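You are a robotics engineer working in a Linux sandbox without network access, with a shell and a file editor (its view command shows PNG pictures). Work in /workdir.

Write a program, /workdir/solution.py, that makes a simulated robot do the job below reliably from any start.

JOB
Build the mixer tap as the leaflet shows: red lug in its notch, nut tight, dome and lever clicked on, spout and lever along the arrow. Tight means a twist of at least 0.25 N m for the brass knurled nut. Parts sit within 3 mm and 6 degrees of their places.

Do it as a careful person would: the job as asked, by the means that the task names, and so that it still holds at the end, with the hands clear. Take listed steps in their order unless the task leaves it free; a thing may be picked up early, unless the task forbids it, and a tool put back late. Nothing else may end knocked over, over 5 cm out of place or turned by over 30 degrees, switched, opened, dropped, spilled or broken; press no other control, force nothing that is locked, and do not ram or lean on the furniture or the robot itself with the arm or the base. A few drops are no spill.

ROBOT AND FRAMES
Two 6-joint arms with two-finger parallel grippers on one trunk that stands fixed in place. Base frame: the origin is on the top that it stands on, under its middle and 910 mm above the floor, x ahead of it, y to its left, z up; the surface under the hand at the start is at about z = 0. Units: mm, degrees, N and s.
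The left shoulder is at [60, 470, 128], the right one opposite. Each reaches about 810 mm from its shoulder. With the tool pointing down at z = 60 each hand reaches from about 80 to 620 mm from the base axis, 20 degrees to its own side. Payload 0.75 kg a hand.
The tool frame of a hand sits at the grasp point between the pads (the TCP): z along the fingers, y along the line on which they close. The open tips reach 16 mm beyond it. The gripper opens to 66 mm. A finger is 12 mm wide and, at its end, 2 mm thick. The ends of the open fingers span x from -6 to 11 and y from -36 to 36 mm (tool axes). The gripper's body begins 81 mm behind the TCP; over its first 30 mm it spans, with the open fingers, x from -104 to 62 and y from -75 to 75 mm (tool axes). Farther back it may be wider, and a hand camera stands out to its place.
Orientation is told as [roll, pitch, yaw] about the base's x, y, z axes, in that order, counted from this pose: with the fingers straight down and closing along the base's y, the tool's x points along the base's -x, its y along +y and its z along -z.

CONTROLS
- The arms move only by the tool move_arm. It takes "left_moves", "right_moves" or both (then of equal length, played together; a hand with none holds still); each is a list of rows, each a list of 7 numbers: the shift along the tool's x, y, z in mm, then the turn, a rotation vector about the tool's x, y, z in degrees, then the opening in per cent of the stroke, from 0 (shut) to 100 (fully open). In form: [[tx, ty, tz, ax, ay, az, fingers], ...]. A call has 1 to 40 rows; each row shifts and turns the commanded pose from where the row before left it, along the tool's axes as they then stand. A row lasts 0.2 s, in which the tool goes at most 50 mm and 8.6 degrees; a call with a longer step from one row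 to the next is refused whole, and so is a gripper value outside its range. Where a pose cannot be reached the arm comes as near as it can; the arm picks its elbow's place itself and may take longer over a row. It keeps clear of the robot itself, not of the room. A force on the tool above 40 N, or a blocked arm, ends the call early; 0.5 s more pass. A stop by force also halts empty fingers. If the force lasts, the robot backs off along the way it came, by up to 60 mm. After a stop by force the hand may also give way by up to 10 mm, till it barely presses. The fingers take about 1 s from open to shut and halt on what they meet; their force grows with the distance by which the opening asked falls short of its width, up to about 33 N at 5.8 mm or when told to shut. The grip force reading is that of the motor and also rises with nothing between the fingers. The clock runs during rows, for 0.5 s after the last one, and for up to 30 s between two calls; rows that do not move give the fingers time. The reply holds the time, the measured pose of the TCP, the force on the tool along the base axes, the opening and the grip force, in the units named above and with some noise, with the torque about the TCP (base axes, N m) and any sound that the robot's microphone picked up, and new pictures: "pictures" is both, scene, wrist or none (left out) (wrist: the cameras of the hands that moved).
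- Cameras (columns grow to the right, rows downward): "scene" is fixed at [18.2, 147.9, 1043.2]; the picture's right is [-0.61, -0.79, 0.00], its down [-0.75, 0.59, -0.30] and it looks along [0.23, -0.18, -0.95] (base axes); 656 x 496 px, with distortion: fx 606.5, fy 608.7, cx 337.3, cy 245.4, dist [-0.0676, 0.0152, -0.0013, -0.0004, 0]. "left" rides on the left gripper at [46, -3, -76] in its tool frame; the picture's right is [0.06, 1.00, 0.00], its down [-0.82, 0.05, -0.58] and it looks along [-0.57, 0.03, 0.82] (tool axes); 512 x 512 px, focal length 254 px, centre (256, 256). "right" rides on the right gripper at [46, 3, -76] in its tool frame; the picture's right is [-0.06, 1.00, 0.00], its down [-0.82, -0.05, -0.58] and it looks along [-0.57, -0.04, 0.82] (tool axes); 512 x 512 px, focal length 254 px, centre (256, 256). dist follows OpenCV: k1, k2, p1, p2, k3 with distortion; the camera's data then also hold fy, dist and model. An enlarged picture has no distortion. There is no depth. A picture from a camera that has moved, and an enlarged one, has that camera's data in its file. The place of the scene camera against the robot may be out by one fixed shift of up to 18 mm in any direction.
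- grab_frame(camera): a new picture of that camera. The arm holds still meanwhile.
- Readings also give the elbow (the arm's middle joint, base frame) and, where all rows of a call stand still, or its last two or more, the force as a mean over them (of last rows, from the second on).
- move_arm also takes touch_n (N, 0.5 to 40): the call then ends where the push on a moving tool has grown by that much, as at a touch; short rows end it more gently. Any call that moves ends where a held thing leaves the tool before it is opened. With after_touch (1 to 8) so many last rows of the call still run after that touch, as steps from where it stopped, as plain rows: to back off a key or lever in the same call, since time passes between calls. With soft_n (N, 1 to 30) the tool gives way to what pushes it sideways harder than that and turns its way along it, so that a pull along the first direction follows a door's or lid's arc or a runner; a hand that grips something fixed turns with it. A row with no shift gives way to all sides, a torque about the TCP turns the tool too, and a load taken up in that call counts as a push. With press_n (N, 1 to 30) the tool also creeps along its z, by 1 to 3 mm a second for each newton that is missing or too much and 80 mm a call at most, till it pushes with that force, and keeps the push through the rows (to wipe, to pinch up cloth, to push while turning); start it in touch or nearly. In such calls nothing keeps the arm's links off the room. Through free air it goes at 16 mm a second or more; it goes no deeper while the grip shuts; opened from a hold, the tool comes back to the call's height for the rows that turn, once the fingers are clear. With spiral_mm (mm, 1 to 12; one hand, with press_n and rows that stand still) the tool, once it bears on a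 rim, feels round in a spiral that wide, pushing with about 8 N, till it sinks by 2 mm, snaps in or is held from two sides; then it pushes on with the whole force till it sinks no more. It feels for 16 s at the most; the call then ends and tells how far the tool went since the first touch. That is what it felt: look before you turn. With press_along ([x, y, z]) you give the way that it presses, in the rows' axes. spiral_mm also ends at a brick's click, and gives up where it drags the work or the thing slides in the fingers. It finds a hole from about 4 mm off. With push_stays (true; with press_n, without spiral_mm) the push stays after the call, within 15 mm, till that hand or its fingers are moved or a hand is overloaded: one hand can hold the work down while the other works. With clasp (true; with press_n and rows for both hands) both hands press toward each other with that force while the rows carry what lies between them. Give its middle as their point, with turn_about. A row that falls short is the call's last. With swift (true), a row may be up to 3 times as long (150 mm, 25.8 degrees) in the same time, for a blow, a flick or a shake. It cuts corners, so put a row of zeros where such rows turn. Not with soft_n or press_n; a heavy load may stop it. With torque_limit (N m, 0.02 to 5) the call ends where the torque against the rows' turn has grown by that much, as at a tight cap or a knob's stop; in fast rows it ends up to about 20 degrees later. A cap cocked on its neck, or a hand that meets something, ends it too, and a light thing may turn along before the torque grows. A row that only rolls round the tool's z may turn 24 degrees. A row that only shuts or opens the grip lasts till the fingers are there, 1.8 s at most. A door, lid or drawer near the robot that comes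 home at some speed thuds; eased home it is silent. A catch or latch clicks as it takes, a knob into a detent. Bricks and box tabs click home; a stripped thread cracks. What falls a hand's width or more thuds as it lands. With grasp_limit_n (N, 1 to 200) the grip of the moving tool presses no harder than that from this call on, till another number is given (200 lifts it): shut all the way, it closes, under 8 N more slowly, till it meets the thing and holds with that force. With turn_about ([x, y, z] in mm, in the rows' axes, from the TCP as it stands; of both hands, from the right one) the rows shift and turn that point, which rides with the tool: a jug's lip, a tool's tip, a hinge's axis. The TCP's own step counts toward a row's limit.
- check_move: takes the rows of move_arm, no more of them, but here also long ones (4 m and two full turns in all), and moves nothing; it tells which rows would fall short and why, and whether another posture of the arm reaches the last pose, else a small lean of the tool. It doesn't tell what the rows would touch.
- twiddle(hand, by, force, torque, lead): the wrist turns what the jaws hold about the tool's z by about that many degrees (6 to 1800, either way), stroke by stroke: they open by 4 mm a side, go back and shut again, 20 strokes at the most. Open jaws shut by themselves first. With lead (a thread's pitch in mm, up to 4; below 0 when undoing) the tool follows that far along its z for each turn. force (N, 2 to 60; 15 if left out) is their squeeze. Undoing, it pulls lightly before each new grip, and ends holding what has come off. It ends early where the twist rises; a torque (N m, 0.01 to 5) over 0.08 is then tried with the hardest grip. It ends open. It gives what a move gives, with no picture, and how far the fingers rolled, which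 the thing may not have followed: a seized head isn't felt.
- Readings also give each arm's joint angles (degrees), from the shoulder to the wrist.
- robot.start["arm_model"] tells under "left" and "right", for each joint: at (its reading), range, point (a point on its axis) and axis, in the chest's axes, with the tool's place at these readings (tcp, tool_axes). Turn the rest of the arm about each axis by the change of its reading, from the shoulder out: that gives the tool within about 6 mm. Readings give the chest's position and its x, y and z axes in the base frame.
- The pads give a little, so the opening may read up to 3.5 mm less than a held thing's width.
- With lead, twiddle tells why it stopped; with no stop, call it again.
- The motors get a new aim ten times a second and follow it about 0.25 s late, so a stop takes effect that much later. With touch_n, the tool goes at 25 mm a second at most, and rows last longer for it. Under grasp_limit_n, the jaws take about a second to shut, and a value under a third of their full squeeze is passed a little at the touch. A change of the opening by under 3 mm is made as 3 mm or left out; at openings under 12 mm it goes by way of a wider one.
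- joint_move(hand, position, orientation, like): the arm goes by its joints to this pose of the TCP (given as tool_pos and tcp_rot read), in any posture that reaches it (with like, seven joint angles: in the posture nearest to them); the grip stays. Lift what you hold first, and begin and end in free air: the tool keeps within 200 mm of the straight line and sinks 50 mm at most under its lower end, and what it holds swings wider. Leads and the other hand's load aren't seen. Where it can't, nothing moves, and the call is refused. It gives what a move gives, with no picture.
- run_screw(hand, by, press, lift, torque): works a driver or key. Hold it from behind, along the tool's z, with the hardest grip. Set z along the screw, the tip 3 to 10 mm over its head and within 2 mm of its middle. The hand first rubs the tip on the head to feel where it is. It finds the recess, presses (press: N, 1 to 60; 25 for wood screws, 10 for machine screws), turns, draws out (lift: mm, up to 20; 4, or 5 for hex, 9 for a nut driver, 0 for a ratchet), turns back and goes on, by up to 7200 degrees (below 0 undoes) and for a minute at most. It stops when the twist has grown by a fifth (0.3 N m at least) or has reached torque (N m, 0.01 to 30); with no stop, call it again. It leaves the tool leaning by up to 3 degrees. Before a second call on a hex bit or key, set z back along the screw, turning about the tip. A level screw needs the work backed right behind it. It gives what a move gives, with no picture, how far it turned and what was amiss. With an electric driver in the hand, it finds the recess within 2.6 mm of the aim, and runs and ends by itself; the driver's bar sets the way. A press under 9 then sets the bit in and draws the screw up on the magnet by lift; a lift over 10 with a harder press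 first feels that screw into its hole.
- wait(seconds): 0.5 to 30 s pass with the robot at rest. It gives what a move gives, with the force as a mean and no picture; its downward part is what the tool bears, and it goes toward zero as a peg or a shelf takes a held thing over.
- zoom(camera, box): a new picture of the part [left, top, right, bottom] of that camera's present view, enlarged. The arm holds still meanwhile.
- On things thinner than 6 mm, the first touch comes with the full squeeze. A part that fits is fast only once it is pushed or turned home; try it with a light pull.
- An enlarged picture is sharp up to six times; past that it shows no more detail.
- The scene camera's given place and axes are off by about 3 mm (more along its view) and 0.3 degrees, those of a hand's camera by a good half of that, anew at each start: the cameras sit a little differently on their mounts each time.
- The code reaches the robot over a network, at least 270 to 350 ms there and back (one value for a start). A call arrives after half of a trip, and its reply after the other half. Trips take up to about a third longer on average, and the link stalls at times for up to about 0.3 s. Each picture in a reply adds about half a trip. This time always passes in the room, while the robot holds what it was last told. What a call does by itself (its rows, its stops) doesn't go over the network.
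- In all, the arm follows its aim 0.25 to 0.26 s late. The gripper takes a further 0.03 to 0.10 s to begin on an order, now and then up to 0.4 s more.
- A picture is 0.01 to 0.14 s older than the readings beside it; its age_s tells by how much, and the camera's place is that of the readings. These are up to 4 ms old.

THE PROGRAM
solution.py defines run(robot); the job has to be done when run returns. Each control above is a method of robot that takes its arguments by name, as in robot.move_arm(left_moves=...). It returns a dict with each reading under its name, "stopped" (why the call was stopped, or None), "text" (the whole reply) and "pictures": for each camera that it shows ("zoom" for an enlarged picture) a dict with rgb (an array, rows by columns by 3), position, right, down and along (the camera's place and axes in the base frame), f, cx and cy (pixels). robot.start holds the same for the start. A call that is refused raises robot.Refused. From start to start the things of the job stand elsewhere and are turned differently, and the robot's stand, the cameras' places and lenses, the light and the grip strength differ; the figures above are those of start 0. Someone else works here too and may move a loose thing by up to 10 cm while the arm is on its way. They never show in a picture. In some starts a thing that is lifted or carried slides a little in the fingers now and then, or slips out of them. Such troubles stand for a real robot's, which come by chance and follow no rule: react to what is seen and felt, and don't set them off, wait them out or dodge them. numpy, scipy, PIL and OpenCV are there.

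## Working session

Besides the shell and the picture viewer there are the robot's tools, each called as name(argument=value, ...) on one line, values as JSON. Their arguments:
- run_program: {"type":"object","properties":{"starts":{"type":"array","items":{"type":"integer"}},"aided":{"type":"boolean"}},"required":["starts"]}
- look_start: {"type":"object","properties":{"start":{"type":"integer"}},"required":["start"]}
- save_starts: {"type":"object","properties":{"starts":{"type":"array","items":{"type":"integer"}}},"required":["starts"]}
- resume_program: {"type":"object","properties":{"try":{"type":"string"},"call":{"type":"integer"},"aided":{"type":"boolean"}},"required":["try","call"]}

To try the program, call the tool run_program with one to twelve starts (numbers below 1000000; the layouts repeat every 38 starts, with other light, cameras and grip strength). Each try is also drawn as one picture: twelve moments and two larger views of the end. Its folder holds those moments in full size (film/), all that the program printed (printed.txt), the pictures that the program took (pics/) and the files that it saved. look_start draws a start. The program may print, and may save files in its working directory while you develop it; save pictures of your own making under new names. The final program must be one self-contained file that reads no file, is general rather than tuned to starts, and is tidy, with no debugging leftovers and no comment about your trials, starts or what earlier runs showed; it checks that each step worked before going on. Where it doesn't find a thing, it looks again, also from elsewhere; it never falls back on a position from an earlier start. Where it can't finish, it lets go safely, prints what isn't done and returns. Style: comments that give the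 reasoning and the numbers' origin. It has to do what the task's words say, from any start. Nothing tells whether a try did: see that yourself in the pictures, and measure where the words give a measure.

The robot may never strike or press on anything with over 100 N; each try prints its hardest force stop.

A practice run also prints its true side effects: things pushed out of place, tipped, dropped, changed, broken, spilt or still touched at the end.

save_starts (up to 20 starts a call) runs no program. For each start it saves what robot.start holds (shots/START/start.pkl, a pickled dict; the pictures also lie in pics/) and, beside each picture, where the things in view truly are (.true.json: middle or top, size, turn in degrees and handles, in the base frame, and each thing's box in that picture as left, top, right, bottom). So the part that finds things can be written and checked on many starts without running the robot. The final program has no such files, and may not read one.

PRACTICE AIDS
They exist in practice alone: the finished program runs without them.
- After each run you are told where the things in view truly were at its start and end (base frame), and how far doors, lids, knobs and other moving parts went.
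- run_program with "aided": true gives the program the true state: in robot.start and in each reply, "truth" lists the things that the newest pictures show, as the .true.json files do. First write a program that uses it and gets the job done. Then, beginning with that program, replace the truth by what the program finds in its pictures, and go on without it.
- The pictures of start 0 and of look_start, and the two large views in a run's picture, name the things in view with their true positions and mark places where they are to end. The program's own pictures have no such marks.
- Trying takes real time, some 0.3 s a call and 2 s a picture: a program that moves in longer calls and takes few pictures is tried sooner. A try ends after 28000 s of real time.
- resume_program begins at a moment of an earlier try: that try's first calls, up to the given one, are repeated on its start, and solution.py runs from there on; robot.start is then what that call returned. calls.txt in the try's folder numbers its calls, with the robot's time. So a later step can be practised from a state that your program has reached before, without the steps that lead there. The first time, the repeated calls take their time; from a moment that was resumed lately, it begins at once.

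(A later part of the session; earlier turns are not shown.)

```bash
cd /workdir; ls; ls src dev; wc -l src/*.py dev/*.py; cat src/a_geo.py src/b_shape.py
```

```text
__pycache__
dev
pics
runs
shots
solution.py
src
start0
v
dev:
base.py
blockfits.pkl
build.sh
dv.py
err2.py
errmodel.py
geom.py
mont.py
ortho.py
t_close.py
t_common.py
t_fric.py
tab.py

src:
a_geo.py
b_shape.py
c_fit.py
d_arm.py
e_parts.py
f_calib.py
   77 src/a_geo.py
  144 src/b_shape.py
  150 src/c_fit.py
  239 src/d_arm.py
   43 src/e_parts.py
   56 src/f_calib.py
   35 dev/base.py
   35 dev/dv.py
   31 dev/err2.py
   34 dev/errmodel.py
   61 dev/geom.py
   13 dev/mont.py
   26 dev/ortho.py
   16 dev/t_close.py
   34 dev/t_common.py
   29 dev/t_fric.py
   16 dev/tab.py
 1039 total
import cv2
import numpy as np
from scipy.optimize import least_squares
from scipy.spatial.transform import Rotation

# ---------------------------------------------------------------------------------------------
# Poses: 4 x 4 matrices, millimetres and degrees
# ---------------------------------------------------------------------------------------------
X, Y, Z = np.eye(3)


def unit(v):
    v = np.asarray(v, float)
    return v / np.maximum(np.linalg.norm(v, axis=-1, keepdims=True), 1e-12)


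def frame(origin=(0, 0, 0), axes=None):
    pose = np.eye(4)
    pose[:3, 3] = origin
    if axes is not None:
        pose[:3, :3] = axes
    return pose


def shift(x=0.0, y=0.0, z=0.0):
    return frame((x, y, z))


def turn(axis, degrees=1.0):
    """Turn about an axis through the origin; the axis's length scales the angle."""
    return frame(axes=Rotation.from_rotvec(np.multiply(axis, degrees), degrees=True).as_matrix())


def inv(pose):
    return frame(-pose[:3, :3].T @ pose[:3, 3], pose[:3, :3].T)


def carry(pose, points):
    return np.asarray(points, float) @ pose[:3, :3].T + pose[:3, 3]


def rotvec(pose):
    return Rotation.from_matrix(pose[:3, :3]).as_rotvec(degrees=True)


def twist(six):
    """Pose of a shift (first three numbers) and a rotation vector (last three)."""
    return frame(six[:3]) @ turn(six[3:])


def untwist(pose):
    return np.r_[pose[:3, 3], rotvec(pose)]


def wrap(degrees):
    return (degrees + 180.0) % 360.0 - 180.0


def bearing(v):
    return np.degrees(np.arctan2(v[1], v[0]))


def heading(degrees):
    return np.array([np.cos(np.radians(degrees)), np.sin(np.radians(degrees)), 0.0])


def angle_between(a, b):
    return np.degrees(np.arccos(np.clip(unit(a) @ unit(b), -1, 1)))


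def frame_zx(origin, z, x):
    """Frame with this z axis whose x axis comes as near to the given one as it can."""
    z = unit(z)
    y = unit(np.cross(z, x))
    return frame(origin, np.column_stack([np.cross(y, z), y, z]))


# ---------------------------------------------------------------------------------------------
# Shapes: they tell which edges a camera sees, and which lines of sight they block
# ---------------------------------------------------------------------------------------------
SKIN = 0.3  # solids are thinned by this much, so that they do not hide their own edges


def _span(start, along, low, high):
    """Stretch of t in which start + t * along lies between low and high."""
    along = np.where(np.abs(along) < 1e-9, 1e-9, along)
    a, b = (low - start) / along, (high - start) / along
    return np.minimum(a, b), np.maximum(a, b)


def _span_round(start, along, radius):
    """Stretch of t in which the line lies within the radius of the z axis."""
    a = np.maximum((along[:, :2] ** 2).sum(1), 1e-12)
    b = (start[:, :2] * along[:, :2]).sum(1)
    disc = b * b - a * ((start[:, :2] ** 2).sum(1) - radius ** 2)
    root = np.sqrt(np.maximum(disc, 0))
    return np.where(disc > 0, (-b - root) / a, 9.0), np.where(disc > 0, (-b + root) / a, -9.0)


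def _line(a, b, step):
    n = max(1, int(round(np.linalg.norm(b - a) / step)))
    return a + np.outer((np.arange(n) + 0.5) / n, b - a), np.tile(unit(b - a), (n, 1))


class Lathe:
    """Body of revolution about z. The outer and inner walls are rows of (radius, z, weight)
    from the foot up; the weight tells how surely the crease at that place shows in a picture."""

    def __init__(self, outer, inner=(), at=None, outline=1.0):
        self.at = np.eye(4) if at is None else at
        self.outline = outline
        outer, inner = np.array(outer, float), np.array(inner, float).reshape(-1, 3)
        if not len(inner):
            inner = np.array([(0, outer[0, 1], 0), (0, outer[-1, 1], 0)])
        self.walls = len(outer) - 1
        self.loop = np.vstack([outer, inner[::-1]])
        run = np.roll(self.loop[:, :2], -1, 0) - self.loop[:, :2]
        self.normals = unit(np.column_stack([run[:, 1], -run[:, 0]]))
        levels = np.unique(self.loop[:, 1])
        self.rings = []
        for low, high in zip(levels, levels[1:]):
            ends = [low + 1e-3, high - 1e-3]
            self.rings.append((low + SKIN, high - SKIN,
                               np.interp(ends, inner[:, 1], inner[:, 0], 0, 0).max(),
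                               np.interp(ends, outer[:, 1], outer[:, 0]).min()))

    def edges(self, eye, step):
        for i, (r, z, weight) in enumerate(self.loop):
            if r == 0:
                continue
            n = max(12, int(2 * np.pi * r / step))
            phi = (np.arange(n) + 0.5) * 2 * np.pi / n
            out = np.column_stack([np.cos(phi), np.sin(phi), np.zeros(n)])
            points = r * out + z * Z
            before, after = (((nr * out + nz * Z) * (eye - points)).sum(1) > 0
                             for nr, nz in self.normals[[i - 1, i]])
            weights = np.where(before & after, weight,
                               np.where(before | after, max(weight, self.outline / 2), 0))
            yield points, np.cross(Z, out), weights
            nr, nz = self.normals[i]
            if i < self.walls and nr > 0.1:
                graze = (nr * r + nz * (z - eye[2])) / (nr * max(np.hypot(*eye[:2]), 1e-6))
                r2, z2 = self.loop[i + 1, :2]
                if abs(graze) < 1 and abs(z2 - z) > step / 2:
                    for sign in (1, -1):
                        side = heading(bearing(eye) + sign * np.degrees(np.arccos(graze)))
                        points, tangents = _line(r * side + z * Z, r2 * side + z2 * Z, step)
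                        yield points, tangents, np.full(len(points), self.outline)

    def hides(self, points, eye):
        along = eye - points
        hidden = np.zeros(len(points), bool)
        for low, high, bore, radius in self.rings:
            if high > low:
                a, b = _span(points[:, 2], along[:, 2], low, high)
                c, d = _span_round(points, along, radius - SKIN)
                a, b = np.maximum(np.maximum(a, c), 0), np.minimum(np.minimum(b, d), 1)
                c, d = _span_round(points, along, bore + SKIN if bore else 0)
                hidden |= (a < b) & ((a < c) | (b > d))
        return hidden


class Box:
    """Box between two corners."""

    def __init__(self, low, high, weight=1.0, at=None):
        self.at = np.eye(4) if at is None else at
        self.corners, self.weight = np.array([low, high], float), weight

    def edges(self, eye, step):
        facing = np.array([eye < self.corners[0], eye > self.corners[1]])
        for k in range(3):
            i, j = (k + 1) % 3, (k + 2) % 3
            for si, sj in ((0, 0), (0, 1), (1, 0), (1, 1)):
                if facing[si, i] or facing[sj, j]:
                    ends = self.corners.copy()
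                    ends[:, i], ends[:, j] = self.corners[si, i], self.corners[sj, j]
                    points, tangents = _line(*ends, step)
                    crease = facing[si, i] and facing[sj, j]
                    yield points, tangents, np.full(len(points), self.weight * (1 - 0.3 * crease))

    def hides(self, points, eye):
        a, b = _span(points, eye - points, self.corners[0] + SKIN, self.corners[1] - SKIN)
        return np.maximum(a.max(1), 0) < np.minimum(b.min(1), 1)


class Wire:
    """A chain of edges that hides nothing. With a face, it is a mark seen from that side only."""

    def __init__(self, corners, weight=1.0, face=None):
        self.at = np.eye(4)
        self.corners, self.weight, self.face = np.array(corners, float), weight, face

    def edges(self, eye, step):
        if self.face is None or (eye - self.corners[0]) @ self.face > 0:
            for a, b in zip(self.corners, self.corners[1:]):
                points, tangents = _line(a, b, step)
                yield points, tangents, np.full(len(points), self.weight)

    def hides(self, points, eye):
        return np.zeros(len(points), bool)


def hidden_by(shapes, points, eye):
    hidden = np.zeros(len(points), bool)
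    for shape in shapes:
        back = inv(shape.at)
        hidden |= shape.hides(carry(back, points), carry(back, eye))
    return hidden


def seen_edges(shapes, eye, step):
    """Points on the edges that are seen from the eye, their tangents and weights."""
    found = [(carry(shape.at, p), t @ shape.at[:3, :3].T, w) for shape in shapes
             for p, t, w in shape.edges(carry(inv(shape.at), eye), step)]
    points, tangents, weights = (np.concatenate(part) for part in zip(*found))
    keep = weights > 0
    keep[keep] = ~hidden_by(shapes, points[keep], eye)
    return points[keep], tangents[keep], weights[keep]
```

```bash
cd /workdir; cat src/c_fit.py src/d_arm.py
```

```text
# ---------------------------------------------------------------------------------------------
# Pictures, and fitting a shape's edges to them
# ---------------------------------------------------------------------------------------------
def sample(image, pixels):
    """Image values at pixel coordinates; a pixel's middle is half a unit from its corner."""
    at = (pixels - 0.5).astype(np.float32)
    return cv2.remap(image, at[..., 0], at[..., 1], cv2.INTER_LINEAR,
                     borderMode=cv2.BORDER_REPLICATE)


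class View:
    """A pinhole picture. pose is the camera's (x right, y down, z ahead); free marks the pixels
    that the fingers do not cover."""

    def __init__(self, picture, pose=None):
        self.rgb, self.f = picture["rgb"], float(picture["f"])
        self.centre = np.array([picture["cx"], picture["cy"]], float)
        self.size = np.array(self.rgb.shape[1::-1])
        self.pose = pose if pose is not None else frame_zx(
            picture["position"], picture["along"], picture["right"])
        self.free = np.ones(self.rgb.shape[:2], np.uint8)
        self.slopes = {}

    def project(self, points):
        local = carry(inv(self.pose), points)
        return self.centre + self.f * local[..., :2] / np.maximum(local[..., 2:], 1.0)

    def rays(self, pixels):
        flat = (np.asarray(pixels, float) - self.centre) / self.f
        return np.concatenate([flat, np.ones_like(flat[..., :1])], -1) @ self.pose[:3, :3].T

    def on_level(self, pixels, z):
        rays = self.rays(pixels)
        return self.pose[:3, 3] + rays * (z - self.pose[2, 3]) / np.minimum(rays[..., 2:], -1e-3)

    def shows(self, pixels):
        at = np.clip(pixels, 0, self.size - 1).astype(int)
        inside = ((pixels > 2) & (pixels < self.size - 2)).all(-1)
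        return inside & (self.free[at[..., 1], at[..., 0]] > 0)

    def slope(self, blur):
        """Gradients of the logarithm of each colour: alike in light and in shadow. The 25 grey
        levels added keep the grain of dark places small."""
        if blur not in self.slopes:
            smooth = cv2.GaussianBlur(np.log(self.rgb.astype(np.float32) + 25), (0, 0), blur)
            self.slopes[blur] = [cv2.Sobel(smooth, -1, k, 1 - k, scale=2.5 * blur / 8)
                                 for k in (1, 0)]
        return self.slopes[blur]

    def edge_evidence(self, pixels, normals, blur):
        """0 to 1: how clearly an edge runs across these normals. The steps in the wood's grain
        are about 0.02 to 0.05 in the logarithm, those at a part's rim mostly over 0.15."""
        gx, gy = (sample(g, pixels) for g in self.slope(blur))
        nx, ny = normals[..., :1], normals[..., 1:]
        across, along = (np.sqrt((g ** 2).mean(-1)) for g in (gx * nx + gy * ny, gx * ny - gy * nx))
        step = np.maximum(across - 1.5 * along, 0)
        return step, step ** 2 / (step ** 2 + 0.09 ** 2)


class Fit:
    """A fitted pose, the share of the expected edges that was found (score), the length of the
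    edges in view (seen, mm) and the covariance of a shift and turn in the shape's own axes."""

    def __init__(self, pose, score=0.0, seen=0.0, cov=None):
        self.pose, self.score, self.seen = pose, score, seen
        self.cov = np.eye(6) * 1e4 if cov is None else cov


def _search_lines(shapes, pose, view, reach, step, others):
    """Edges that lie within reach (mm) to either side of the shape's edges. Gives their offsets
    (mm) and strengths, each line's weight, and how a twist of the pose moves it."""
    camera = inv(pose) @ view.pose
    eye = camera[:3, 3]
    points, tangents, weights = seen_edges(shapes, eye, step)
    placed = carry(pose, points)
    pixels = view.project(placed)
    keep = view.shows(pixels) & ((points - eye) @ camera[:3, 2] > 20)
    for other, where in others:
        keep &= ~hidden_by(other, carry(inv(where), placed), carry(inv(where), view.pose[:3, 3]))
    if keep.sum() < 4:
        return None
    points, tangents, weights, pixels = points[keep], tangents[keep], weights[keep], pixels[keep]
    across = np.cross(unit(points - eye), tangents)
    weights = weights * np.linalg.norm(across, axis=1)
    across = unit(across)
    in_picture = across @ camera[:3, :2]
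    scale = view.f / ((points - eye) @ camera[:3, 2]) / np.linalg.norm(in_picture, axis=1)
    normals = unit(in_picture)
    wide = max(reach * np.median(scale), 2.5)
    blur = 0.9 if wide < 14 else 1.6 if wide < 40 else 2.8
    gap = blur * 0.7
    offsets = np.arange(-np.ceil(wide / gap) - 1, np.ceil(wide / gap) + 2) * gap
    spots = pixels[:, None] + offsets[:, None] * normals[:, None]
    size, evidence = view.edge_evidence(spots, normals[:, None], blur)
    left, mid, right = size[:, :-2], size[:, 1:-1], size[:, 2:]
    strength = evidence[:, 1:-1] * ((mid > left) & (mid >= right) & view.shows(spots[:, 1:-1]))
    peak = offsets[1:-1] + gap * np.clip(
        (right - left) / np.maximum(2 * (2 * mid - left - right), 1e-6), -0.5, 0.5)
    best = np.argsort(-strength, 1)[:, :5]
    moves = np.hstack([across, np.radians(np.cross(points, across))])
    return (np.take_along_axis(peak, best, 1) / scale[:, None],
            np.take_along_axis(strength, best, 1), weights, moves, 1 / scale)


def fit_shape(shapes, views, start, spread, reach=6.0, step=2.0, others=(), prior=None,
              guesses=24):
    """Fit the pose of the shapes to the views, from a start that is up to reach (mm) off.

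    spread is the doubt in the prior pose (the start, if none is given): six standard deviations
    or a covariance, in the shape's axes. others are (shapes, pose) that may stand in the way.
    Each search line keeps several edges; many guesses settle among them, the best one goes on."""
    cov = np.diag(np.square(spread, dtype=float)) if np.ndim(spread) == 1 else spread
    firm = np.linalg.inv(cov)
    prior = start if prior is None else prior
    random = np.random.default_rng(0)
    pose, result = start, Fit(start)
    reaches = [reach]
    while reaches[-1] > 1.0:
        reaches.append(reaches[-1] / 2.2)
    for reach in reaches + reaches[-1:]:
        lines = [_search_lines(shapes, pose, view, reach, step, others) for view in views]
        lines = [found for found in lines if found is not None]
        if not lines:
            return Fit(pose)
        offset, strength, weight, moves, pixel = (np.concatenate(part) for part in zip(*lines))
        # Errors are shared along an edge, so about 12 mm of it count as one measurement.
        weight = weight * step / 12.0
        pull = untwist(inv(pose) @ prior)
        loose = firm + (moves.T * weight) @ moves / weight.sum() * 6 / (reach * 0.6) ** 2
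        trials = random.multivariate_normal(np.zeros(6), np.linalg.inv(loose),
                                            guesses if reach > 1.0 else 1)
        trials[0] = 0
        for blur in np.geomspace(reach / 3, reach / 8, 6):
            sigma = np.hypot(np.hypot(blur, 0.12), 0.45 * pixel)
            miss = offset - (trials @ moves.T)[..., None]
            like = strength * np.exp(-0.5 * (miss / sigma[:, None]) ** 2)
            total = like.sum(-1)
            trust = weight / sigma ** 2 / (total + 0.3)
            normal = (moves.T * (trust * total)[:, None]) @ moves + firm
            push = (trust * (like * miss).sum(-1)) @ moves + (pull - trials) @ firm
            merit = (np.log(np.minimum(total, 1) + 0.3) @ weight
                     - 0.5 * (((trials - pull) @ firm) * (trials - pull)).sum(1))
            trials = trials + np.linalg.solve(normal, push[..., None])[..., 0]
        best = np.argmax(merit)
        pose = pose @ twist(trials[best])
        result = Fit(pose, like[best].max(-1) @ weight / weight.sum(), 12.0 * weight.sum(),
                     np.linalg.inv(normal[best]))
    return result


# ---------------------------------------------------------------------------------------------
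# The arms
# ---------------------------------------------------------------------------------------------
DOWN = frame(axes=np.diag([-1.0, 1.0, -1.0]))  # the tool's axes at roll = pitch = yaw = 0
STROKE = 66.0
WRIST_TO_TOOL = np.array([[0.0, 0, 1], [0, 1, 0], [-1, 0, 0]])


def _about(k, degrees):
    c, s = np.cos(np.radians(degrees)), np.sin(np.radians(degrees))
    i, j = (k + 1) % 3, (k + 2) % 3
    axes = np.eye(3)
    axes[i, i], axes[i, j], axes[j, i], axes[j, j] = c, -s, s, c
    return axes


class Linkage:
    """Kinematics of one arm, from the robot's arm model: waist, shoulder, elbow and a wrist
    whose three axes meet. The left arm's waist and rolls count the other way round."""

    MOVING = [0, 1, 3, 4, 5, 6]  # the model's third joint is fixed

    def __init__(self, model, chest):
        points = np.array(model["point"], float) + chest
        self.shoulder, elbow, wrist = points[1], points[3], points[5]
        self.upper = np.linalg.norm(elbow - self.shoulder)
        self.fore = np.linalg.norm(wrist - elbow)
        self.hand = np.linalg.norm(np.add(model["tcp"], chest) - wrist)
        self.crank = angle_between(elbow - self.shoulder, Z) * np.sign(
            np.cross(Z, elbow - self.shoulder) @ model["axis"][1]) - model["at"][1]
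        self.sense = np.sign(model["axis"][0][2])
        self.limits = np.array(model["range"], float)[self.MOVING].T

    def joints(self, q):
        """Elbow, wrist and the tool's pose."""
        plane = _about(2, self.sense * q[0])
        elbow = self.shoulder + self.upper * (plane @ _about(1, q[1] + self.crank))[:, 2]
        fore = plane @ _about(1, q[1] + q[2] - 90)
        wrist = elbow + self.fore * fore[:, 0]
        axes = fore @ _about(0, self.sense * q[3]) @ _about(1, q[4]) @ _about(0, self.sense * q[5])
        return elbow, wrist, frame(wrist + self.hand * axes[:, 0], axes @ WRIST_TO_TOOL)

    def tool(self, q):
        return self.joints(q)[2]

    def solve(self, pose, near=None):
        """Joint angles for a pose, limits aside, or None beyond reach. The wrist bends downward,
        unless angles are given to stay near to."""
        out = pose[:3, 3] - self.hand * pose[:3, 2] - self.shoulder
        span = np.linalg.norm(out)
        if not abs(self.upper - self.fore) + 1 < span < self.upper + self.fore - 1:
            return None
        lift = np.arccos((span ** 2 + self.upper ** 2 - self.fore ** 2) / (2 * span * self.upper))
        bend = np.arccos((span ** 2 - self.upper ** 2 - self.fore ** 2) / (2 * self.fore * self.upper))
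        lean = angle_between(out, Z) - np.degrees(lift)
        q = np.array([self.sense * bearing(out), lean - self.crank, np.degrees(bend) + self.crank])
        rest = (_about(2, bearing(out)) @ _about(1, q[1] + q[2] - 90)).T @ pose[:3, :3] @ WRIST_TO_TOOL.T
        ways = [np.r_[q, self.sense * bearing((-s * rest[2, 0], s * rest[1, 0])),
                      s * angle_between(rest[:, 0], X),
                      self.sense * bearing((s * rest[0, 2], s * rest[0, 1]))] for s in (1, -1)]
        if near is None:
            return ways[0]
        return min((near + wrap(way - near) for way in ways), key=lambda way: np.abs(way - near).sum())

    def margin(self, q):
        """Degrees to the nearest joint limit."""
        return -1.0 if q is None else min((q - self.limits[0]).min(), (self.limits[1] - q).min())


def rows_along(poses, opening, speed, spin):
    """Rows of move_arm that lead through the poses in straight lines."""
    rows = []
    for a, b in zip(poses, poses[1:]):
        way = untwist(inv(a) @ b)
        n = max(1, int(np.ceil(max(np.linalg.norm(way[:3]) / speed, np.linalg.norm(way[3:]) / spin))))
        for k in range(n):
            step = carry(turn(way[3:], -k / n), way[:3] / n)
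            rows.append([*map(float, step), *map(float, way[3:] / n), float(opening)])
    return rows


def finger_edges(gap):
    """Outline of the fingers as the hand's camera sees it, in the tool's axes. The corners were
    triangulated from pictures at several openings."""
    wires = []
    for side in (1, -1):
        back, nose, tip, heel, root = [(x, side * (gap / 2 + y), z) for x, y, z in (
            (19.5, 25.9, -39), (8.25, 1.9, 16), (8.25, 0, 15.9), (-1.5, 0, 15.8), (-27.5, 7.9, -55))]
        wires += [Wire([back, nose]), Wire([tip, heel], 2.0), Wire([heel, root])]
    return wires


class Hand:
    """One arm with its gripper and camera. All poses are true ones: the joints' zero errors and
    the camera's seat, once measured, are applied to the readings and taken off the commands."""

    # A joint stays this many degrees behind its command, by friction (measured with small moves).
    DRAG = np.array([0.17, 0.58, 0.40, 0.15, 0.20, 0.15])

    def __init__(self, robot, name):
        self.robot, self.name = robot, name
        self.side = 1 if name == "left" else -1
        self.links = Linkage(robot.start["arm_model"][name], robot.start["chest position"][2] * Z)
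        self.zero = np.zeros(6)
        self.lag = np.zeros(6)
        self.opening = 100.0
        self.read(robot.start)
        # The camera's place as the task gives it. A picture's stated pose is this one, carried by
        # the readings, plus a fixed error; so a picture also tells the readings of its moment.
        self.nominal = frame_zx((46.46, -2.78 * self.side, -76.1), (-0.574, 0.0343 * self.side, 0.8181),
                                (0.0597 * self.side, 0.9982, 0))
        self.mount = self.nominal
        stated, carried = View(robot.start["pictures"][name]).pose, self.links.tool(self.q) @ self.nominal
        self.stated_error = carried[:3, 3] - stated[:3, 3], carried[:3, :3] @ stated[:3, :3].T

    def read(self, reply):
        self.reply = reply
        self.gap = reply[self.name + "_finger_gap"]
        self.force = np.array(reply.get(self.name + "_mean force", reply[self.name + "_force"]))
        axes = Rotation.from_euler("xyz", reply[self.name + "_tcp_rot"], degrees=True).as_matrix()
        self.q = np.array(reply[self.name + "_joint angles"])[Linkage.MOVING]
        self._refine(frame(reply[self.name + "_tool_pos"], axes) @ DOWN)

    def _refine(self, pose):
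        """The pose is read more finely than the joints (0.1 degree is 0.7 mm at arm's length)."""
        q = self.links.solve(pose, self.q)
        if q is not None and np.abs(q - self.q).max() < 2:
            self.q = q

    @property
    def joints(self):
        return self.q + self.zero

    @property
    def pose(self):
        return self.links.tool(self.joints)

    def call(self, control, **options):
        """Any control that moves the arm by its own devices; the lag is unknown afterwards."""
        self.read(getattr(self.robot, control)(**options))
        self.lag = np.zeros(6)
        return self.reply

    def follow(self, path, speed=30.0, spin=7.0, rest=1, **options):
        """Go through these true joint angles, speed mm and spin degrees a row at most. Each joint
        is told to go on by its drag. Gives the reason of a stop, or None."""
        here, lag, aims = self.q, self.lag, [self.q + self.lag]
        for q in path:
            way = q - self.zero - here
            lag = np.where(np.abs(way) > 0.03, np.sign(way) * self.DRAG, lag)
            here = q - self.zero
            aims.append(here + lag)
        rows = rows_along([self.links.tool(q) for q in aims], self.opening, speed, spin)
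        rows += [[0.0] * 6 + [float(self.opening)]] * rest
        for part in np.array_split(rows, (len(rows) + 39) // 40):
            if self.call("move_arm", **{self.name + "_moves": part.tolist()}, **options)["stopped"]:
                return self.reply["stopped"]
        self.lag = np.clip(aims[-1] - self.q, -self.DRAG, self.DRAG)
        return None

    def line(self, goal, speed=15.0, spin=5.0, **options):
        """Go to a pose in a straight line."""
        path = straight(self.links, self.joints, goal, speed, spin)
        if path is None:
            raise Trouble("a pose is out of reach")
        return self.follow(path, speed * 1.5, spin * 1.5, **options)

    def settle(self, goal, within=0.4):
        """Correct by the readings until the tool is at the goal (1 degree counts as 0.6 mm)."""
        for _ in range(7):
            miss = untwist(inv(goal) @ self.pose)
            if np.linalg.norm(miss * [1, 1, 0.5, 0.6, 0.6, 0.6]) < within:
                break
            self.line(goal, 6.0, 2.0, rest=2)
        return miss

    def grip(self, opening, **options):
        self.opening = float(np.clip(opening, 0, 100))
        lag = self.lag
        self.call("move_arm", **{self.name + "_moves": [[0.0] * 6 + [self.opening]] * 3}, **options)
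        self.lag = lag
        return self.gap

    def look(self, points=None, border=6.0):
        """A picture; with points, an enlarged one that holds them and a border (mm) round them."""
        if points is None:
            picture = self.robot.grab_frame(camera=self.name)["pictures"][self.name]
        else:
            camera = self.pose @ self.mount
            local = carry(inv(camera), np.reshape(points, (-1, 3)))
            pixels = np.clip(256 + 254 * local[:, :2] / np.maximum(local[:, 2:], 20), 0, 512)
            half = int(np.clip(np.ptp(pixels, axis=0).max() / 2 + 254 * border / max(local[:, 2].min(), 40),
                               48, 256))
            u, v = np.clip((pixels.min(0) + pixels.max(0)) / 2, half, 512 - half).astype(int).tolist()
            picture = self.robot.zoom(camera=self.name,
                                      box=[u - half, v - half, u + half, v + half])["pictures"]["zoom"]
        return self.view(picture)

    def view(self, picture):
        stated = View(picture).pose
        offset, axes = self.stated_error
        self._refine(frame(stated[:3, 3] + offset, axes @ stated[:3, :3]) @ inv(self.nominal))
        view = View(picture, self.pose @ self.mount)
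        view.q = self.q
        for side in (1, -1):
            # Each finger's outline, 2 mm generous, continued out of the picture.
            outline = [(x, side * (self.gap / 2 + y), z) for x, y, z in (
                (10, -2, 18), (21, 26, -37), (31, 26, -45), (31, 150, -45), (-60, 150, -70),
                (-60, 8, -70), (-28, 6, -55), (-3, -2, 17))]
            cv2.fillPoly(view.free, [view.project(carry(self.pose, outline)).astype(np.int32)], 0)
        return view


def straight(links, q, goal, speed=15.0, spin=5.0):
    """Joint angles along the straight line from the posture q to a pose, or None."""
    start = links.tool(q)
    way = untwist(inv(start) @ goal)
    n = max(1, int(np.ceil(max(np.linalg.norm(way[:3]) / speed, np.linalg.norm(way[3:]) / spin))))
    path = [q]
    for k in range(1, n + 1):
        path.append(links.solve(start @ twist(way * k / n), path[-1]))
        if links.margin(path[-1]) < 0:
            return None
    return path[1:]


def swing(links, q, goal, speed=30.0, spin=7.0):
    """Joint angles of an even move of all joints, in steps that fit into one row each."""
    poses = [links.tool(q + (goal - q) * k / 8) for k in range(9)]
    steps = np.array([untwist(inv(a) @ b) for a, b in zip(poses, poses[1:])])
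    n = int(8.5 * max(np.linalg.norm(steps[:, :3], axis=1).max() / speed,
                      np.linalg.norm(steps[:, 3:], axis=1).max() / spin)) + 1
    return [q + (goal - q) * k / n for k in range(1, n + 1)]


class Trouble(Exception):
    """A step has gone wrong."""
```

```bash
cd /workdir; cat src/e_parts.py src/f_calib.py dev/t_common.py dev/t_close.py dev/dv.py dev/geom.py dev/build.sh
```

```text
# ---------------------------------------------------------------------------------------------
# The parts, as measured in enlarged pictures
# ---------------------------------------------------------------------------------------------
def disc(x, y, z, radius, weight):
    return Wire([(x, y, z) + radius * heading(a) for a in range(0, 361, 45)], weight, face=Z)


def make_block(g):
    y = g['by']
    return [Box((-60, -80, -36.5), (180, 80, 0)),
            Wire([(x, y + side, 0) for x, side in ((115.5, -3.8), (145, -3.8), (145, -13.7), (165.5, 0),
                                                   (145, 13.7), (145, 3.8), (115.5, 3.8), (115.5, -3.8))], 1.5, face=Z),
            Lathe([(g['rf'],0,.5),(g['rf'],g['zf0'],.7),(g['rf1'],g['zf'],.5),(g['r1'],g['zf']+.01,.5),(g['r1'],g['o1'],.8),(g['r1'],g['o2'],.8),(g['r1'],g['zs'],.3),(g['r2'],g['zs']+1,.5),(g['r2'],g['top']-.8,.7),(g['r2']-.8,g['top'],.3)],
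              [(0,g['floor'],0),(g['rb'],g['floor']+.01,.5),(g['rb'],g['top'],1)])]
def make_cartridge(g):
    return [Lathe([(g['r'],0,.7),(g['r'],g['blue'],1.5),(g['r'],g['h']-1,.3),(g['r']-1,g['h'],.3),(g['rc'],g['h']+.01,.6),(g['rc'],g['hc']-.8,.3),(g['rc']-.8,g['hc'],.3)]),
            Box((-g['s'],-g['s'],g['hc']),(g['s'],g['s'],g['hs']),1.2),
            Box((g['r']-.5,-g['lw'],g['l0']),(g['lr'],g['lw'],g['l1']),1.5),
            Box((g['rc'],-g['sw'],g['l1']),(g['r']+.3,g['sw'],g['h']+.3),1.5)]
def make_nut(g):
    return [Lathe([(g['r0'],0,1),(g['r'],g['h'],1)],[(g['rb'],0,1),(g['rb'],g['hb'],0),(g['rh'],g['hb']+.01,.6),(g['rh'],g['h'],1.5)],outline=.7)]
def make_dome(g):
    return [Lathe([(g['r'],0,.7),(g['r1'],g['z1'],0),(g['r2'],g['z2'],0),(g['r3'],g['z3'],0),(g['rh']+.01,g['h'],0)],[(g['rb'],0,1),(g['rb'],g['hb']-8,0),(g['rh'],g['hb'],.6),(g['rh'],g['h'],1.5)],outline=.7)]
def make_lever(g):
    return [Lathe([(g['r'],0,.7),(g['r'],g['z1'],1),(g['r2'],g['h'],.6)],outline=.4),
            Box((0,-g['w'],-g['t']),(g['len'],g['w'],0),1,shift(22,0,g['zb'])@turn(Y,-g['slope'])),
            disc(g['dx'],g['dy'],g['h'],g['dr'],2),disc(g['dx'],-g['dy'],g['h'],g['dr'],2)]
def make_spout(g):
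    return [Lathe([(g['r'],0,1),(g['r'],g['h'],1)],[(g['rb'],0,1.2),(g['rb'],g['h'],1.2)],outline=.7),
            Lathe([(g['rt'],0,0),(g['rt'],g['lt'],0)],at=shift(26,0,g['zt'])@turn(Y,90-g['slope']),outline=.7),
            Lathe([(g['ra'],g['z0'],.8),(g['ra'],g['z1'],.4),(g['ro'],g['z1']+2,.4),(g['ro'],g['z2'],.8),(g['ro2'],g['z3'],.8)],at=shift(g['x']),outline=.7)]
GEO=dict(
 block=dict(by=-45.4,rf=28.8,zf0=6.8,rf1=27.5,zf=8.8,r1=22,o1=18.9,o2=55,zs=63.8,r2=20.8,top=93,floor=65,rb=18.3),
 cartridge=dict(r=17.5,blue=12,h=40,rc=12,hc=48,s=4.5,hs=66,lw=3.5,l0=21,l1=29,lr=20.5,sw=2.5),
 nut=dict(r0=23.3,r=23.5,h=28,rb=21.3,hb=25,rh=13),
 dome=dict(r=27,r1=26.8,z1=43,r2=25.2,z2=49,r3=21,z3=53,rh=16,h=54.5,rb=24,hb=50),
 lever=dict(r=22.5,z1=20,r2=20,h=24,w=9.5,t=6,len=77,zb=22,slope=11,dx=8,dy=5,dr=2.3),
 spout=dict(r=26.5,h=56,rb=22.6,rt=9.5,lt=160,zt=31,slope=24,ra=11.5,z0=70,z1=78,ro=13,z2=112,ro2=10,z3=116,x=185.5))
MAKE=dict(block=make_block,cartridge=make_cartridge,nut=make_nut,dome=make_dome,lever=make_lever,spout=make_spout)
SHAPES={k:MAKE[k](GEO[k]) for k in GEO}
BLOCK_TOP = 66.0


# ---------------------------------------------------------------------------------------------
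# Calibration
# ---------------------------------------------------------------------------------------------
def moved_spread(cov, pose):
    """The covariance of a twist given in the axes of `pose`, seen from the axes it is given in."""
    both = np.zeros((6, 6))
    both[:3, :3] = both[3:, 3:] = pose[:3, :3]
    both[:3, 3:] = np.radians(np.cross(pose[:3, 3], pose[:3, :3].T).T)
    return both @ cov @ both.T


def camera_doubt(pose, view, mm, degrees):
    """Doubt in a thing's pose that comes from doubt in the camera's."""
    return moved_spread(np.diag([mm ** 2] * 3 + [degrees ** 2] * 3), inv(pose) @ view.pose)


def seat_camera(hand, views, gap):
    """The camera sits up to 3 mm off its nominal place; the fingers in its pictures tell where."""
    bare = [View({"rgb": v.rgb, "f": v.f, "cx": v.centre[0], "cy": v.centre[1]}, hand.nominal) for v in views]
    fit = fit_shape(finger_edges(gap), bare, np.eye(4), (1.6, 1.2, 1.8, 0.15, 0.15, 0.15), reach=4.5)
    hand.mount = inv(fit.pose) @ hand.nominal
    return fit


def zero_joints(sightings, block):
    """Find the joints' zero errors and the block's pose from sightings (hand, joint readings,
    block's pose in the camera's axes, its covariance). Gives the block's pose."""
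    hands = list({hand.name: hand for hand, *_ in sightings}.values())
    # The errors are large at the wrist only; the block may tip by 3 degrees over the board's edge.
    doubt = np.r_[[50, 50, 4, 2.5, 2.5, 20], np.tile([0.7, 0.5, 0.5, 3, 3, 3], len(hands))]
    floor = np.diag(np.square([0.4, 0.4, 0.5, 0.25, 0.25, 0.15]))
    whiten = [np.linalg.inv(np.linalg.cholesky(cov + floor)) for *_, cov in sightings]

    def misses(p):
        back = inv(block @ twist(p[:6]))
        zeros = dict(zip(hands, p[6:].reshape(-1, 6)))
        return np.concatenate([p / doubt] + [
            w @ untwist(back @ hand.links.tool(q + zeros[hand]) @ hand.mount @ seen)
            for (hand, q, seen, _), w in zip(sightings, whiten)])

    p = least_squares(misses, np.zeros(len(doubt)), loss="soft_l1", f_scale=2.0).x
    for hand, zero in zip(hands, p[6:].reshape(-1, 6)):
        hand.zero = zero
    return block @ twist(p[:6]), misses(p)[len(p):].reshape(-1, 6)


def aimed(hand, target, distance, azimuth, slant, row=120, roll=0.0):
    """Tool pose from which the camera sees the target in this row of its picture. The line of
    sight is slant degrees off straight down; the fingers lie toward the azimuth."""
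    dip = np.degrees(np.arctan((256 - row) / 254))
    sight = turn(Z, azimuth) @ turn(X, roll) @ turn(Y, -slant)
    camera = sight @ turn(Y, -dip) @ frame(axes=np.column_stack([Y, X, -Z]))
    camera[:3, 3] = target + distance * sight[:3, 2]
    return camera @ inv(hand.mount)


import pickle,os
np.set_printoptions(precision=2,suppress=True,linewidth=170)
LOG=open('log.txt','w')
def log(*a): print(*a,file=LOG,flush=True)
NAMES={'tap body block':'block','tap cartridge':'cartridge','swivel spout':'spout','brass knurled nut':'nut','chrome dome cover':'dome','tap lever':'lever'}
def truth(r): return {NAMES.get(t['name'],t['name']):t for t in r.get('truth',[])}
def travel(h,T):
    q=h.links.solve(T)
    if h.links.margin(q)<2: return False
    r=h.follow(swing(h.links,h.joints,q),33,8)
    if r: log('STOP',r)
    return True
def park(h): travel(h,frame([300,h.side*470,280])@DOWN)
def tab(view): return {'rgb':view.rgb,'f':view.f,'cx':view.centre[0],'cy':view.centre[1],'pose':view.pose,'free':np.packbits(view.free)}
def aided_calib(robot):
    H=[Hand(robot,'left'),Hand(robot,'right')]
    T=truth(robot.start);t=T['block'];B=frame((*t['centre'][:2],BLOCK_TOP))@turn(Z,t['yaw'])@shift(-60)
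    S=[]
    for h in H: park(h)
    for h in H:
        V=[];tgt=carry(B,[30,0,20]);rad=bearing(tgt-h.links.shoulder)
        for az,sl in((rad-60,25),(rad,28),(rad+70,25),(rad+140,0)):
            while not travel(h,aimed(h,tgt,290,az,sl)) and sl<50: sl+=5
            V.append(h.look())
        f=seat_camera(h,V,66);log(h.name,'seat',untwist(f.pose),f.score)
        for v in V:
            v.pose=h.links.tool(v.q)@h.mount
            f=fit_shape(SHAPES['block'],[v],B,camera_doubt(B,v,8,4),reach=35,step=4,guesses=200)
            f=fit_shape(SHAPES['block'],[v],f.pose,camera_doubt(B,v,8,4),reach=3)
            S.append((h,v.q,inv(v.pose)@f.pose,f.cov));log(' block',round(f.score,2),untwist(inv(B)@f.pose))
        park(h)
    B2,m=zero_joints(S,B);log('B',untwist(inv(B)@B2),'rms',np.sqrt((m**2).mean(1)),H[0].zero,H[1].zero)
    T.update(truth(robot.grab_frame(camera='scene')))
    return H,B2,T
def run(robot):
    H,B,T=aided_calib(robot)
    out=[];rng=np.random.default_rng(0)
    for name in('block','cartridge','nut','dome','lever','spout'):
        c=np.array(T[name]['centre']) if name!='block' else carry(B,[0,0,55])
        h=min(H,key=lambda h:np.linalg.norm(c-h.links.shoulder));rad=bearing(c-h.links.shoulder)
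        size={'spout':120,'lever':62,'block':50}.get(name,32)
        travel(h,frame([250,h.side*230,260])@DOWN)
        for az,sl in((-100,20),(-50,38),(0,10),(0,45),(50,38),(110,25)):
            P=aimed(h,c,{'spout':260,'block':200}.get(name,215),rad+az,sl)
            if P[2,3]<(200 if np.linalg.norm(P[:2,3]-B[:2,3])<170 else 110) or P[0,3]>450 or P[0,3]<110: continue
            if not travel(h,P): continue
            t0=h.reply['time_s'];m=h.settle(P);log(name,'settle',m,round(h.reply['time_s']-t0,1))
            out.append((name,tab(h.look([c],size))))
        travel(h,frame([250,h.side*230,260])@DOWN);park(h)
    pickle.dump((B,T,out),open('close.pkl','wb'))
import sys,json,pickle,glob,time
for _f in sorted(glob.glob('/workdir/src/[a-y]_*.py')): exec(compile(open(_f).read(),_f,'exec'))
from PIL import Image
np.set_printoptions(precision=2,suppress=True,linewidth=170)
def loadpic(f):
    p=json.load(open(f[:-4]+'.json'))
    for k in('position','right','down','along'): p[k]=np.array(p[k])
    p['rgb']=np.array(Image.open(f).convert('RGB')); return p
def overlay(view,items,s=1,step=1.0,gamma=.75,text=None,crop=None):
    im=(255*(view.rgb/255.)**gamma).astype(np.uint8)
    im=cv2.resize(im,None,fx=s,fy=s,interpolation=cv2.INTER_CUBIC)
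    cols=[(0,255,0),(255,0,255),(0,255,255),(255,255,0),(255,0,0),(80,80,255)]
    allu=[]
    for k,(sh,T) in enumerate(items):
        P,D,w=seen_edges(sh,carry(inv(T),view.pose[:3,3]),step)
        u=view.project(carry(T,P));u=u[view.shows(u)]*s;allu.append(u)
        for x,y in u.astype(int): im[y,x]=cols[k%6]
    if crop is not None and len(np.vstack(allu)):
        u=np.vstack(allu);c=(u.min(0)+u.max(0))/2;h=int(max(u.max(0)-u.min(0))/2+20)
        im=np.pad(im,((h,h),(h,h),(0,0)))[int(c[1]):int(c[1])+2*h,int(c[0]):int(c[0])+2*h]
        im=cv2.resize(im,(crop,crop),interpolation=cv2.INTER_AREA)
    im=np.ascontiguousarray(im)
    if text: cv2.putText(im,text,(3,14),0,.5,(0,255,0),1)
    return im
def grid(ims,cols,out):
    h=max(i.shape[0] for i in ims);w=max(i.shape[1] for i in ims)
    W=np.zeros((h*((len(ims)+cols-1)//cols),w*min(cols,len(ims)),3),np.uint8)
    for k,i in enumerate(ims): W[h*(k//cols):h*(k//cols)+i.shape[0],w*(k%cols):w*(k%cols)+i.shape[1]]=i
    Image.fromarray(W).save('/workdir/v/'+out+'.png')
def start_truth(s):
    T={}
    for c in ('scene','left','right'):
        for t in json.load(open(f'/workdir/shots/{s%38}/pics/000_{c}.true.json'))['things']: T[t['name']]=t
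    return T
def lastrun(s): return sorted(glob.glob(f'/workdir/runs/*_start{s}'))[-1]
exec(open('/workdir/dev/dv.py').read())
def block(g):
    by=g['by']
    return [Box((-g['back'],-80,-g['slab']),(240-g['back'],80,0)),
        Wire([(*p,0) for p in [(g['a0'],by-g['aw']),(g['a1'],by-g['aw']),(g['a1'],by-g['ah']),(g['a2'],by),(g['a1'],by+g['ah']),(g['a1'],by+g['aw']),(g['a0'],by+g['aw']),(g['a0'],by-g['aw'])]],face=Z),
        Lathe([(g['rf'],0,.5),(g['rf'],g['zf0'],.7),(g['rf1'],g['zf'],.5),(g['r1'],g['zf']+.01,.5),(g['r1'],g['o1'],.8),(g['r1'],g['o2'],.8),(g['r1'],g['zs'],.3),(g['r2'],g['zs']+1,.5),(g['r2'],g['top']-.8,.7),(g['r2']-.8,g['top'],.3)],
              [(0,g['floor'],0),(g['rb'],g['floor']+.01,.5),(g['rb'],g['top'],1)])]
G=dict(back=60,slab=36,by=-46,a0=116,a1=145,a2=166,aw=4,ah=14,rf=29,zf0=6,rf1=27.5,zf=8,r1=22,o1=17,o2=54,zs=64,r2=21,top=94,floor=64,rb=18)
def joint_fit(make,g,free,groups,reach=2.0,step=1.5,iters=6,spread=(3,3,3,2,2,2),sig=.25):
    """groups: list of [views, pose]; refines g[free] and poses"""
    for it in range(iters):
        sh=make(g);H=np.eye(len(free))/3.**2;b=np.zeros(len(free));sc=[]
        per=[make({**g,k:g[k]+1e-4}) for k in free]
        def raw(sh,eye):
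            f=[(carry(s.at,p),t@s.at[:3,:3].T,w) for s in sh for p,t,w in s.edges(carry(inv(s.at),eye),step)]
            return [np.concatenate(x) for x in zip(*f)]
        for gr in groups:
            F=fit_shape(sh,gr[0],gr[1],spread,reach=reach,step=step,guesses=8);gr[1]=F.pose;sc.append(F.score)
            J=[];W=[];Rz=[]
            for v in gr[0]:
                L=_search_lines(sh,F.pose,v,reach,step,())
                if L is None: continue
                eye=carry(inv(F.pose),v.pose[:3,3])
                P,D,w=raw(sh,eye)
                keep=w>0;keep[keep]=~hidden_by(sh,P[keep],eye)
                cam=inv(F.pose)@v.pose
                keep&=v.shows(v.project(carry(F.pose,P)))&((P-eye)@cam[:3,2]>20)
                off,st,wt,mv,px=L
                Jg=[]
                for q in per:
                    P2=raw(q,eye)[0]
                    Jg.append(((P2-P)[keep]*mv[:,:3]).sum(1)/1e-4 if P2.shape==P.shape else np.zeros(keep.sum()))
                s=np.hypot(max(sig,reach/2*0.6**it),.45*px)
                like=st*np.exp(-.5*(off/s[:,None])**2);tot=like.sum(1)
                J.append(np.c_[mv,np.array(Jg).T]);W.append(wt*tot/(tot+.3)/s**2*step/12);Rz.append((like*off).sum(1)/(tot+1e-9))
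            if not J: continue
            J=np.vstack(J);W=np.concatenate(W);Rz=np.concatenate(Rz)
            A=(J.T*W)@J;c=(J.T*W)@Rz;A[:6,:6]+=np.diag(1/np.square(spread,dtype=float))
            K=A[6:,:6]@np.linalg.inv(A[:6,:6]);H+=A[6:,6:]-K@A[:6,6:];b+=c[6:]-K@c[:6]
        d=np.linalg.solve(H,b)
        for k,x in zip(free,d): g[k]+=1.3*x
    print('score',np.round(np.percentile(sc,[5,50,95]),2),{k:(round(float(g[k]),2),round(float(s),2)) for k,s in zip(free,np.sqrt(np.diag(np.linalg.inv(H))))})
def mask_open(v,h):
    L=np.array([(0,212),(178,185),(184,222),(68,475),(30,512),(0,512)]);R=np.array([(512,248),(340,195),(335,228),(440,475),(480,512),(512,512)])
    if h=='right': L,R=[512,0]+R*[-1,1],[512,0]+L*[-1,1]
    for p in(L,R): cv2.fillPoly(v.free,[p.astype(np.int32)],0)
    return v
def camcov(B,v,s=(8,8,8,4,4,4.)):
    A=inv(B)@v.pose
    Ad=np.zeros((6,6));Ad[:3,:3]=Ad[3:,3:]=A[:3,:3];Ad[:3,3:]=np.radians(np.cross(A[:3,3],A[:3,:3].T).T)
    return Ad@np.diag(np.square(s))@Ad.T

MOUNT={h:frame_zx((46.46,-2.78*s,-76.1),(-0.574,0.0343*s,0.8181),(0.0597*s,0.9982,0)) for h,s in(('left',1),('right',-1))}
def fingers(g,gap):
    out=[]
    for s in(1,-1):
        f=lambda x,y,z:(x,s*(gap/2+y),z)
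        out.append(Wire([f(21.6,g['oy'],-39),f(g['ax'],g['ay'],16)]))
        out.append(Wire([f(g['ax'],g['ty'],g['az']),f(g['bx'],g['ty'],g['bz'])],2))
        out.append(Wire([f(g['bx'],g['ty'],g['bz']),f(g['cx'],g['cy'],-55)]))
    return out
#!/bin/bash
# usage: build.sh test_file  -> solution.py
cd /workdir; cat src/[a-y]_*.py "$@" > solution.py; python3 -m py_compile solution.py
```

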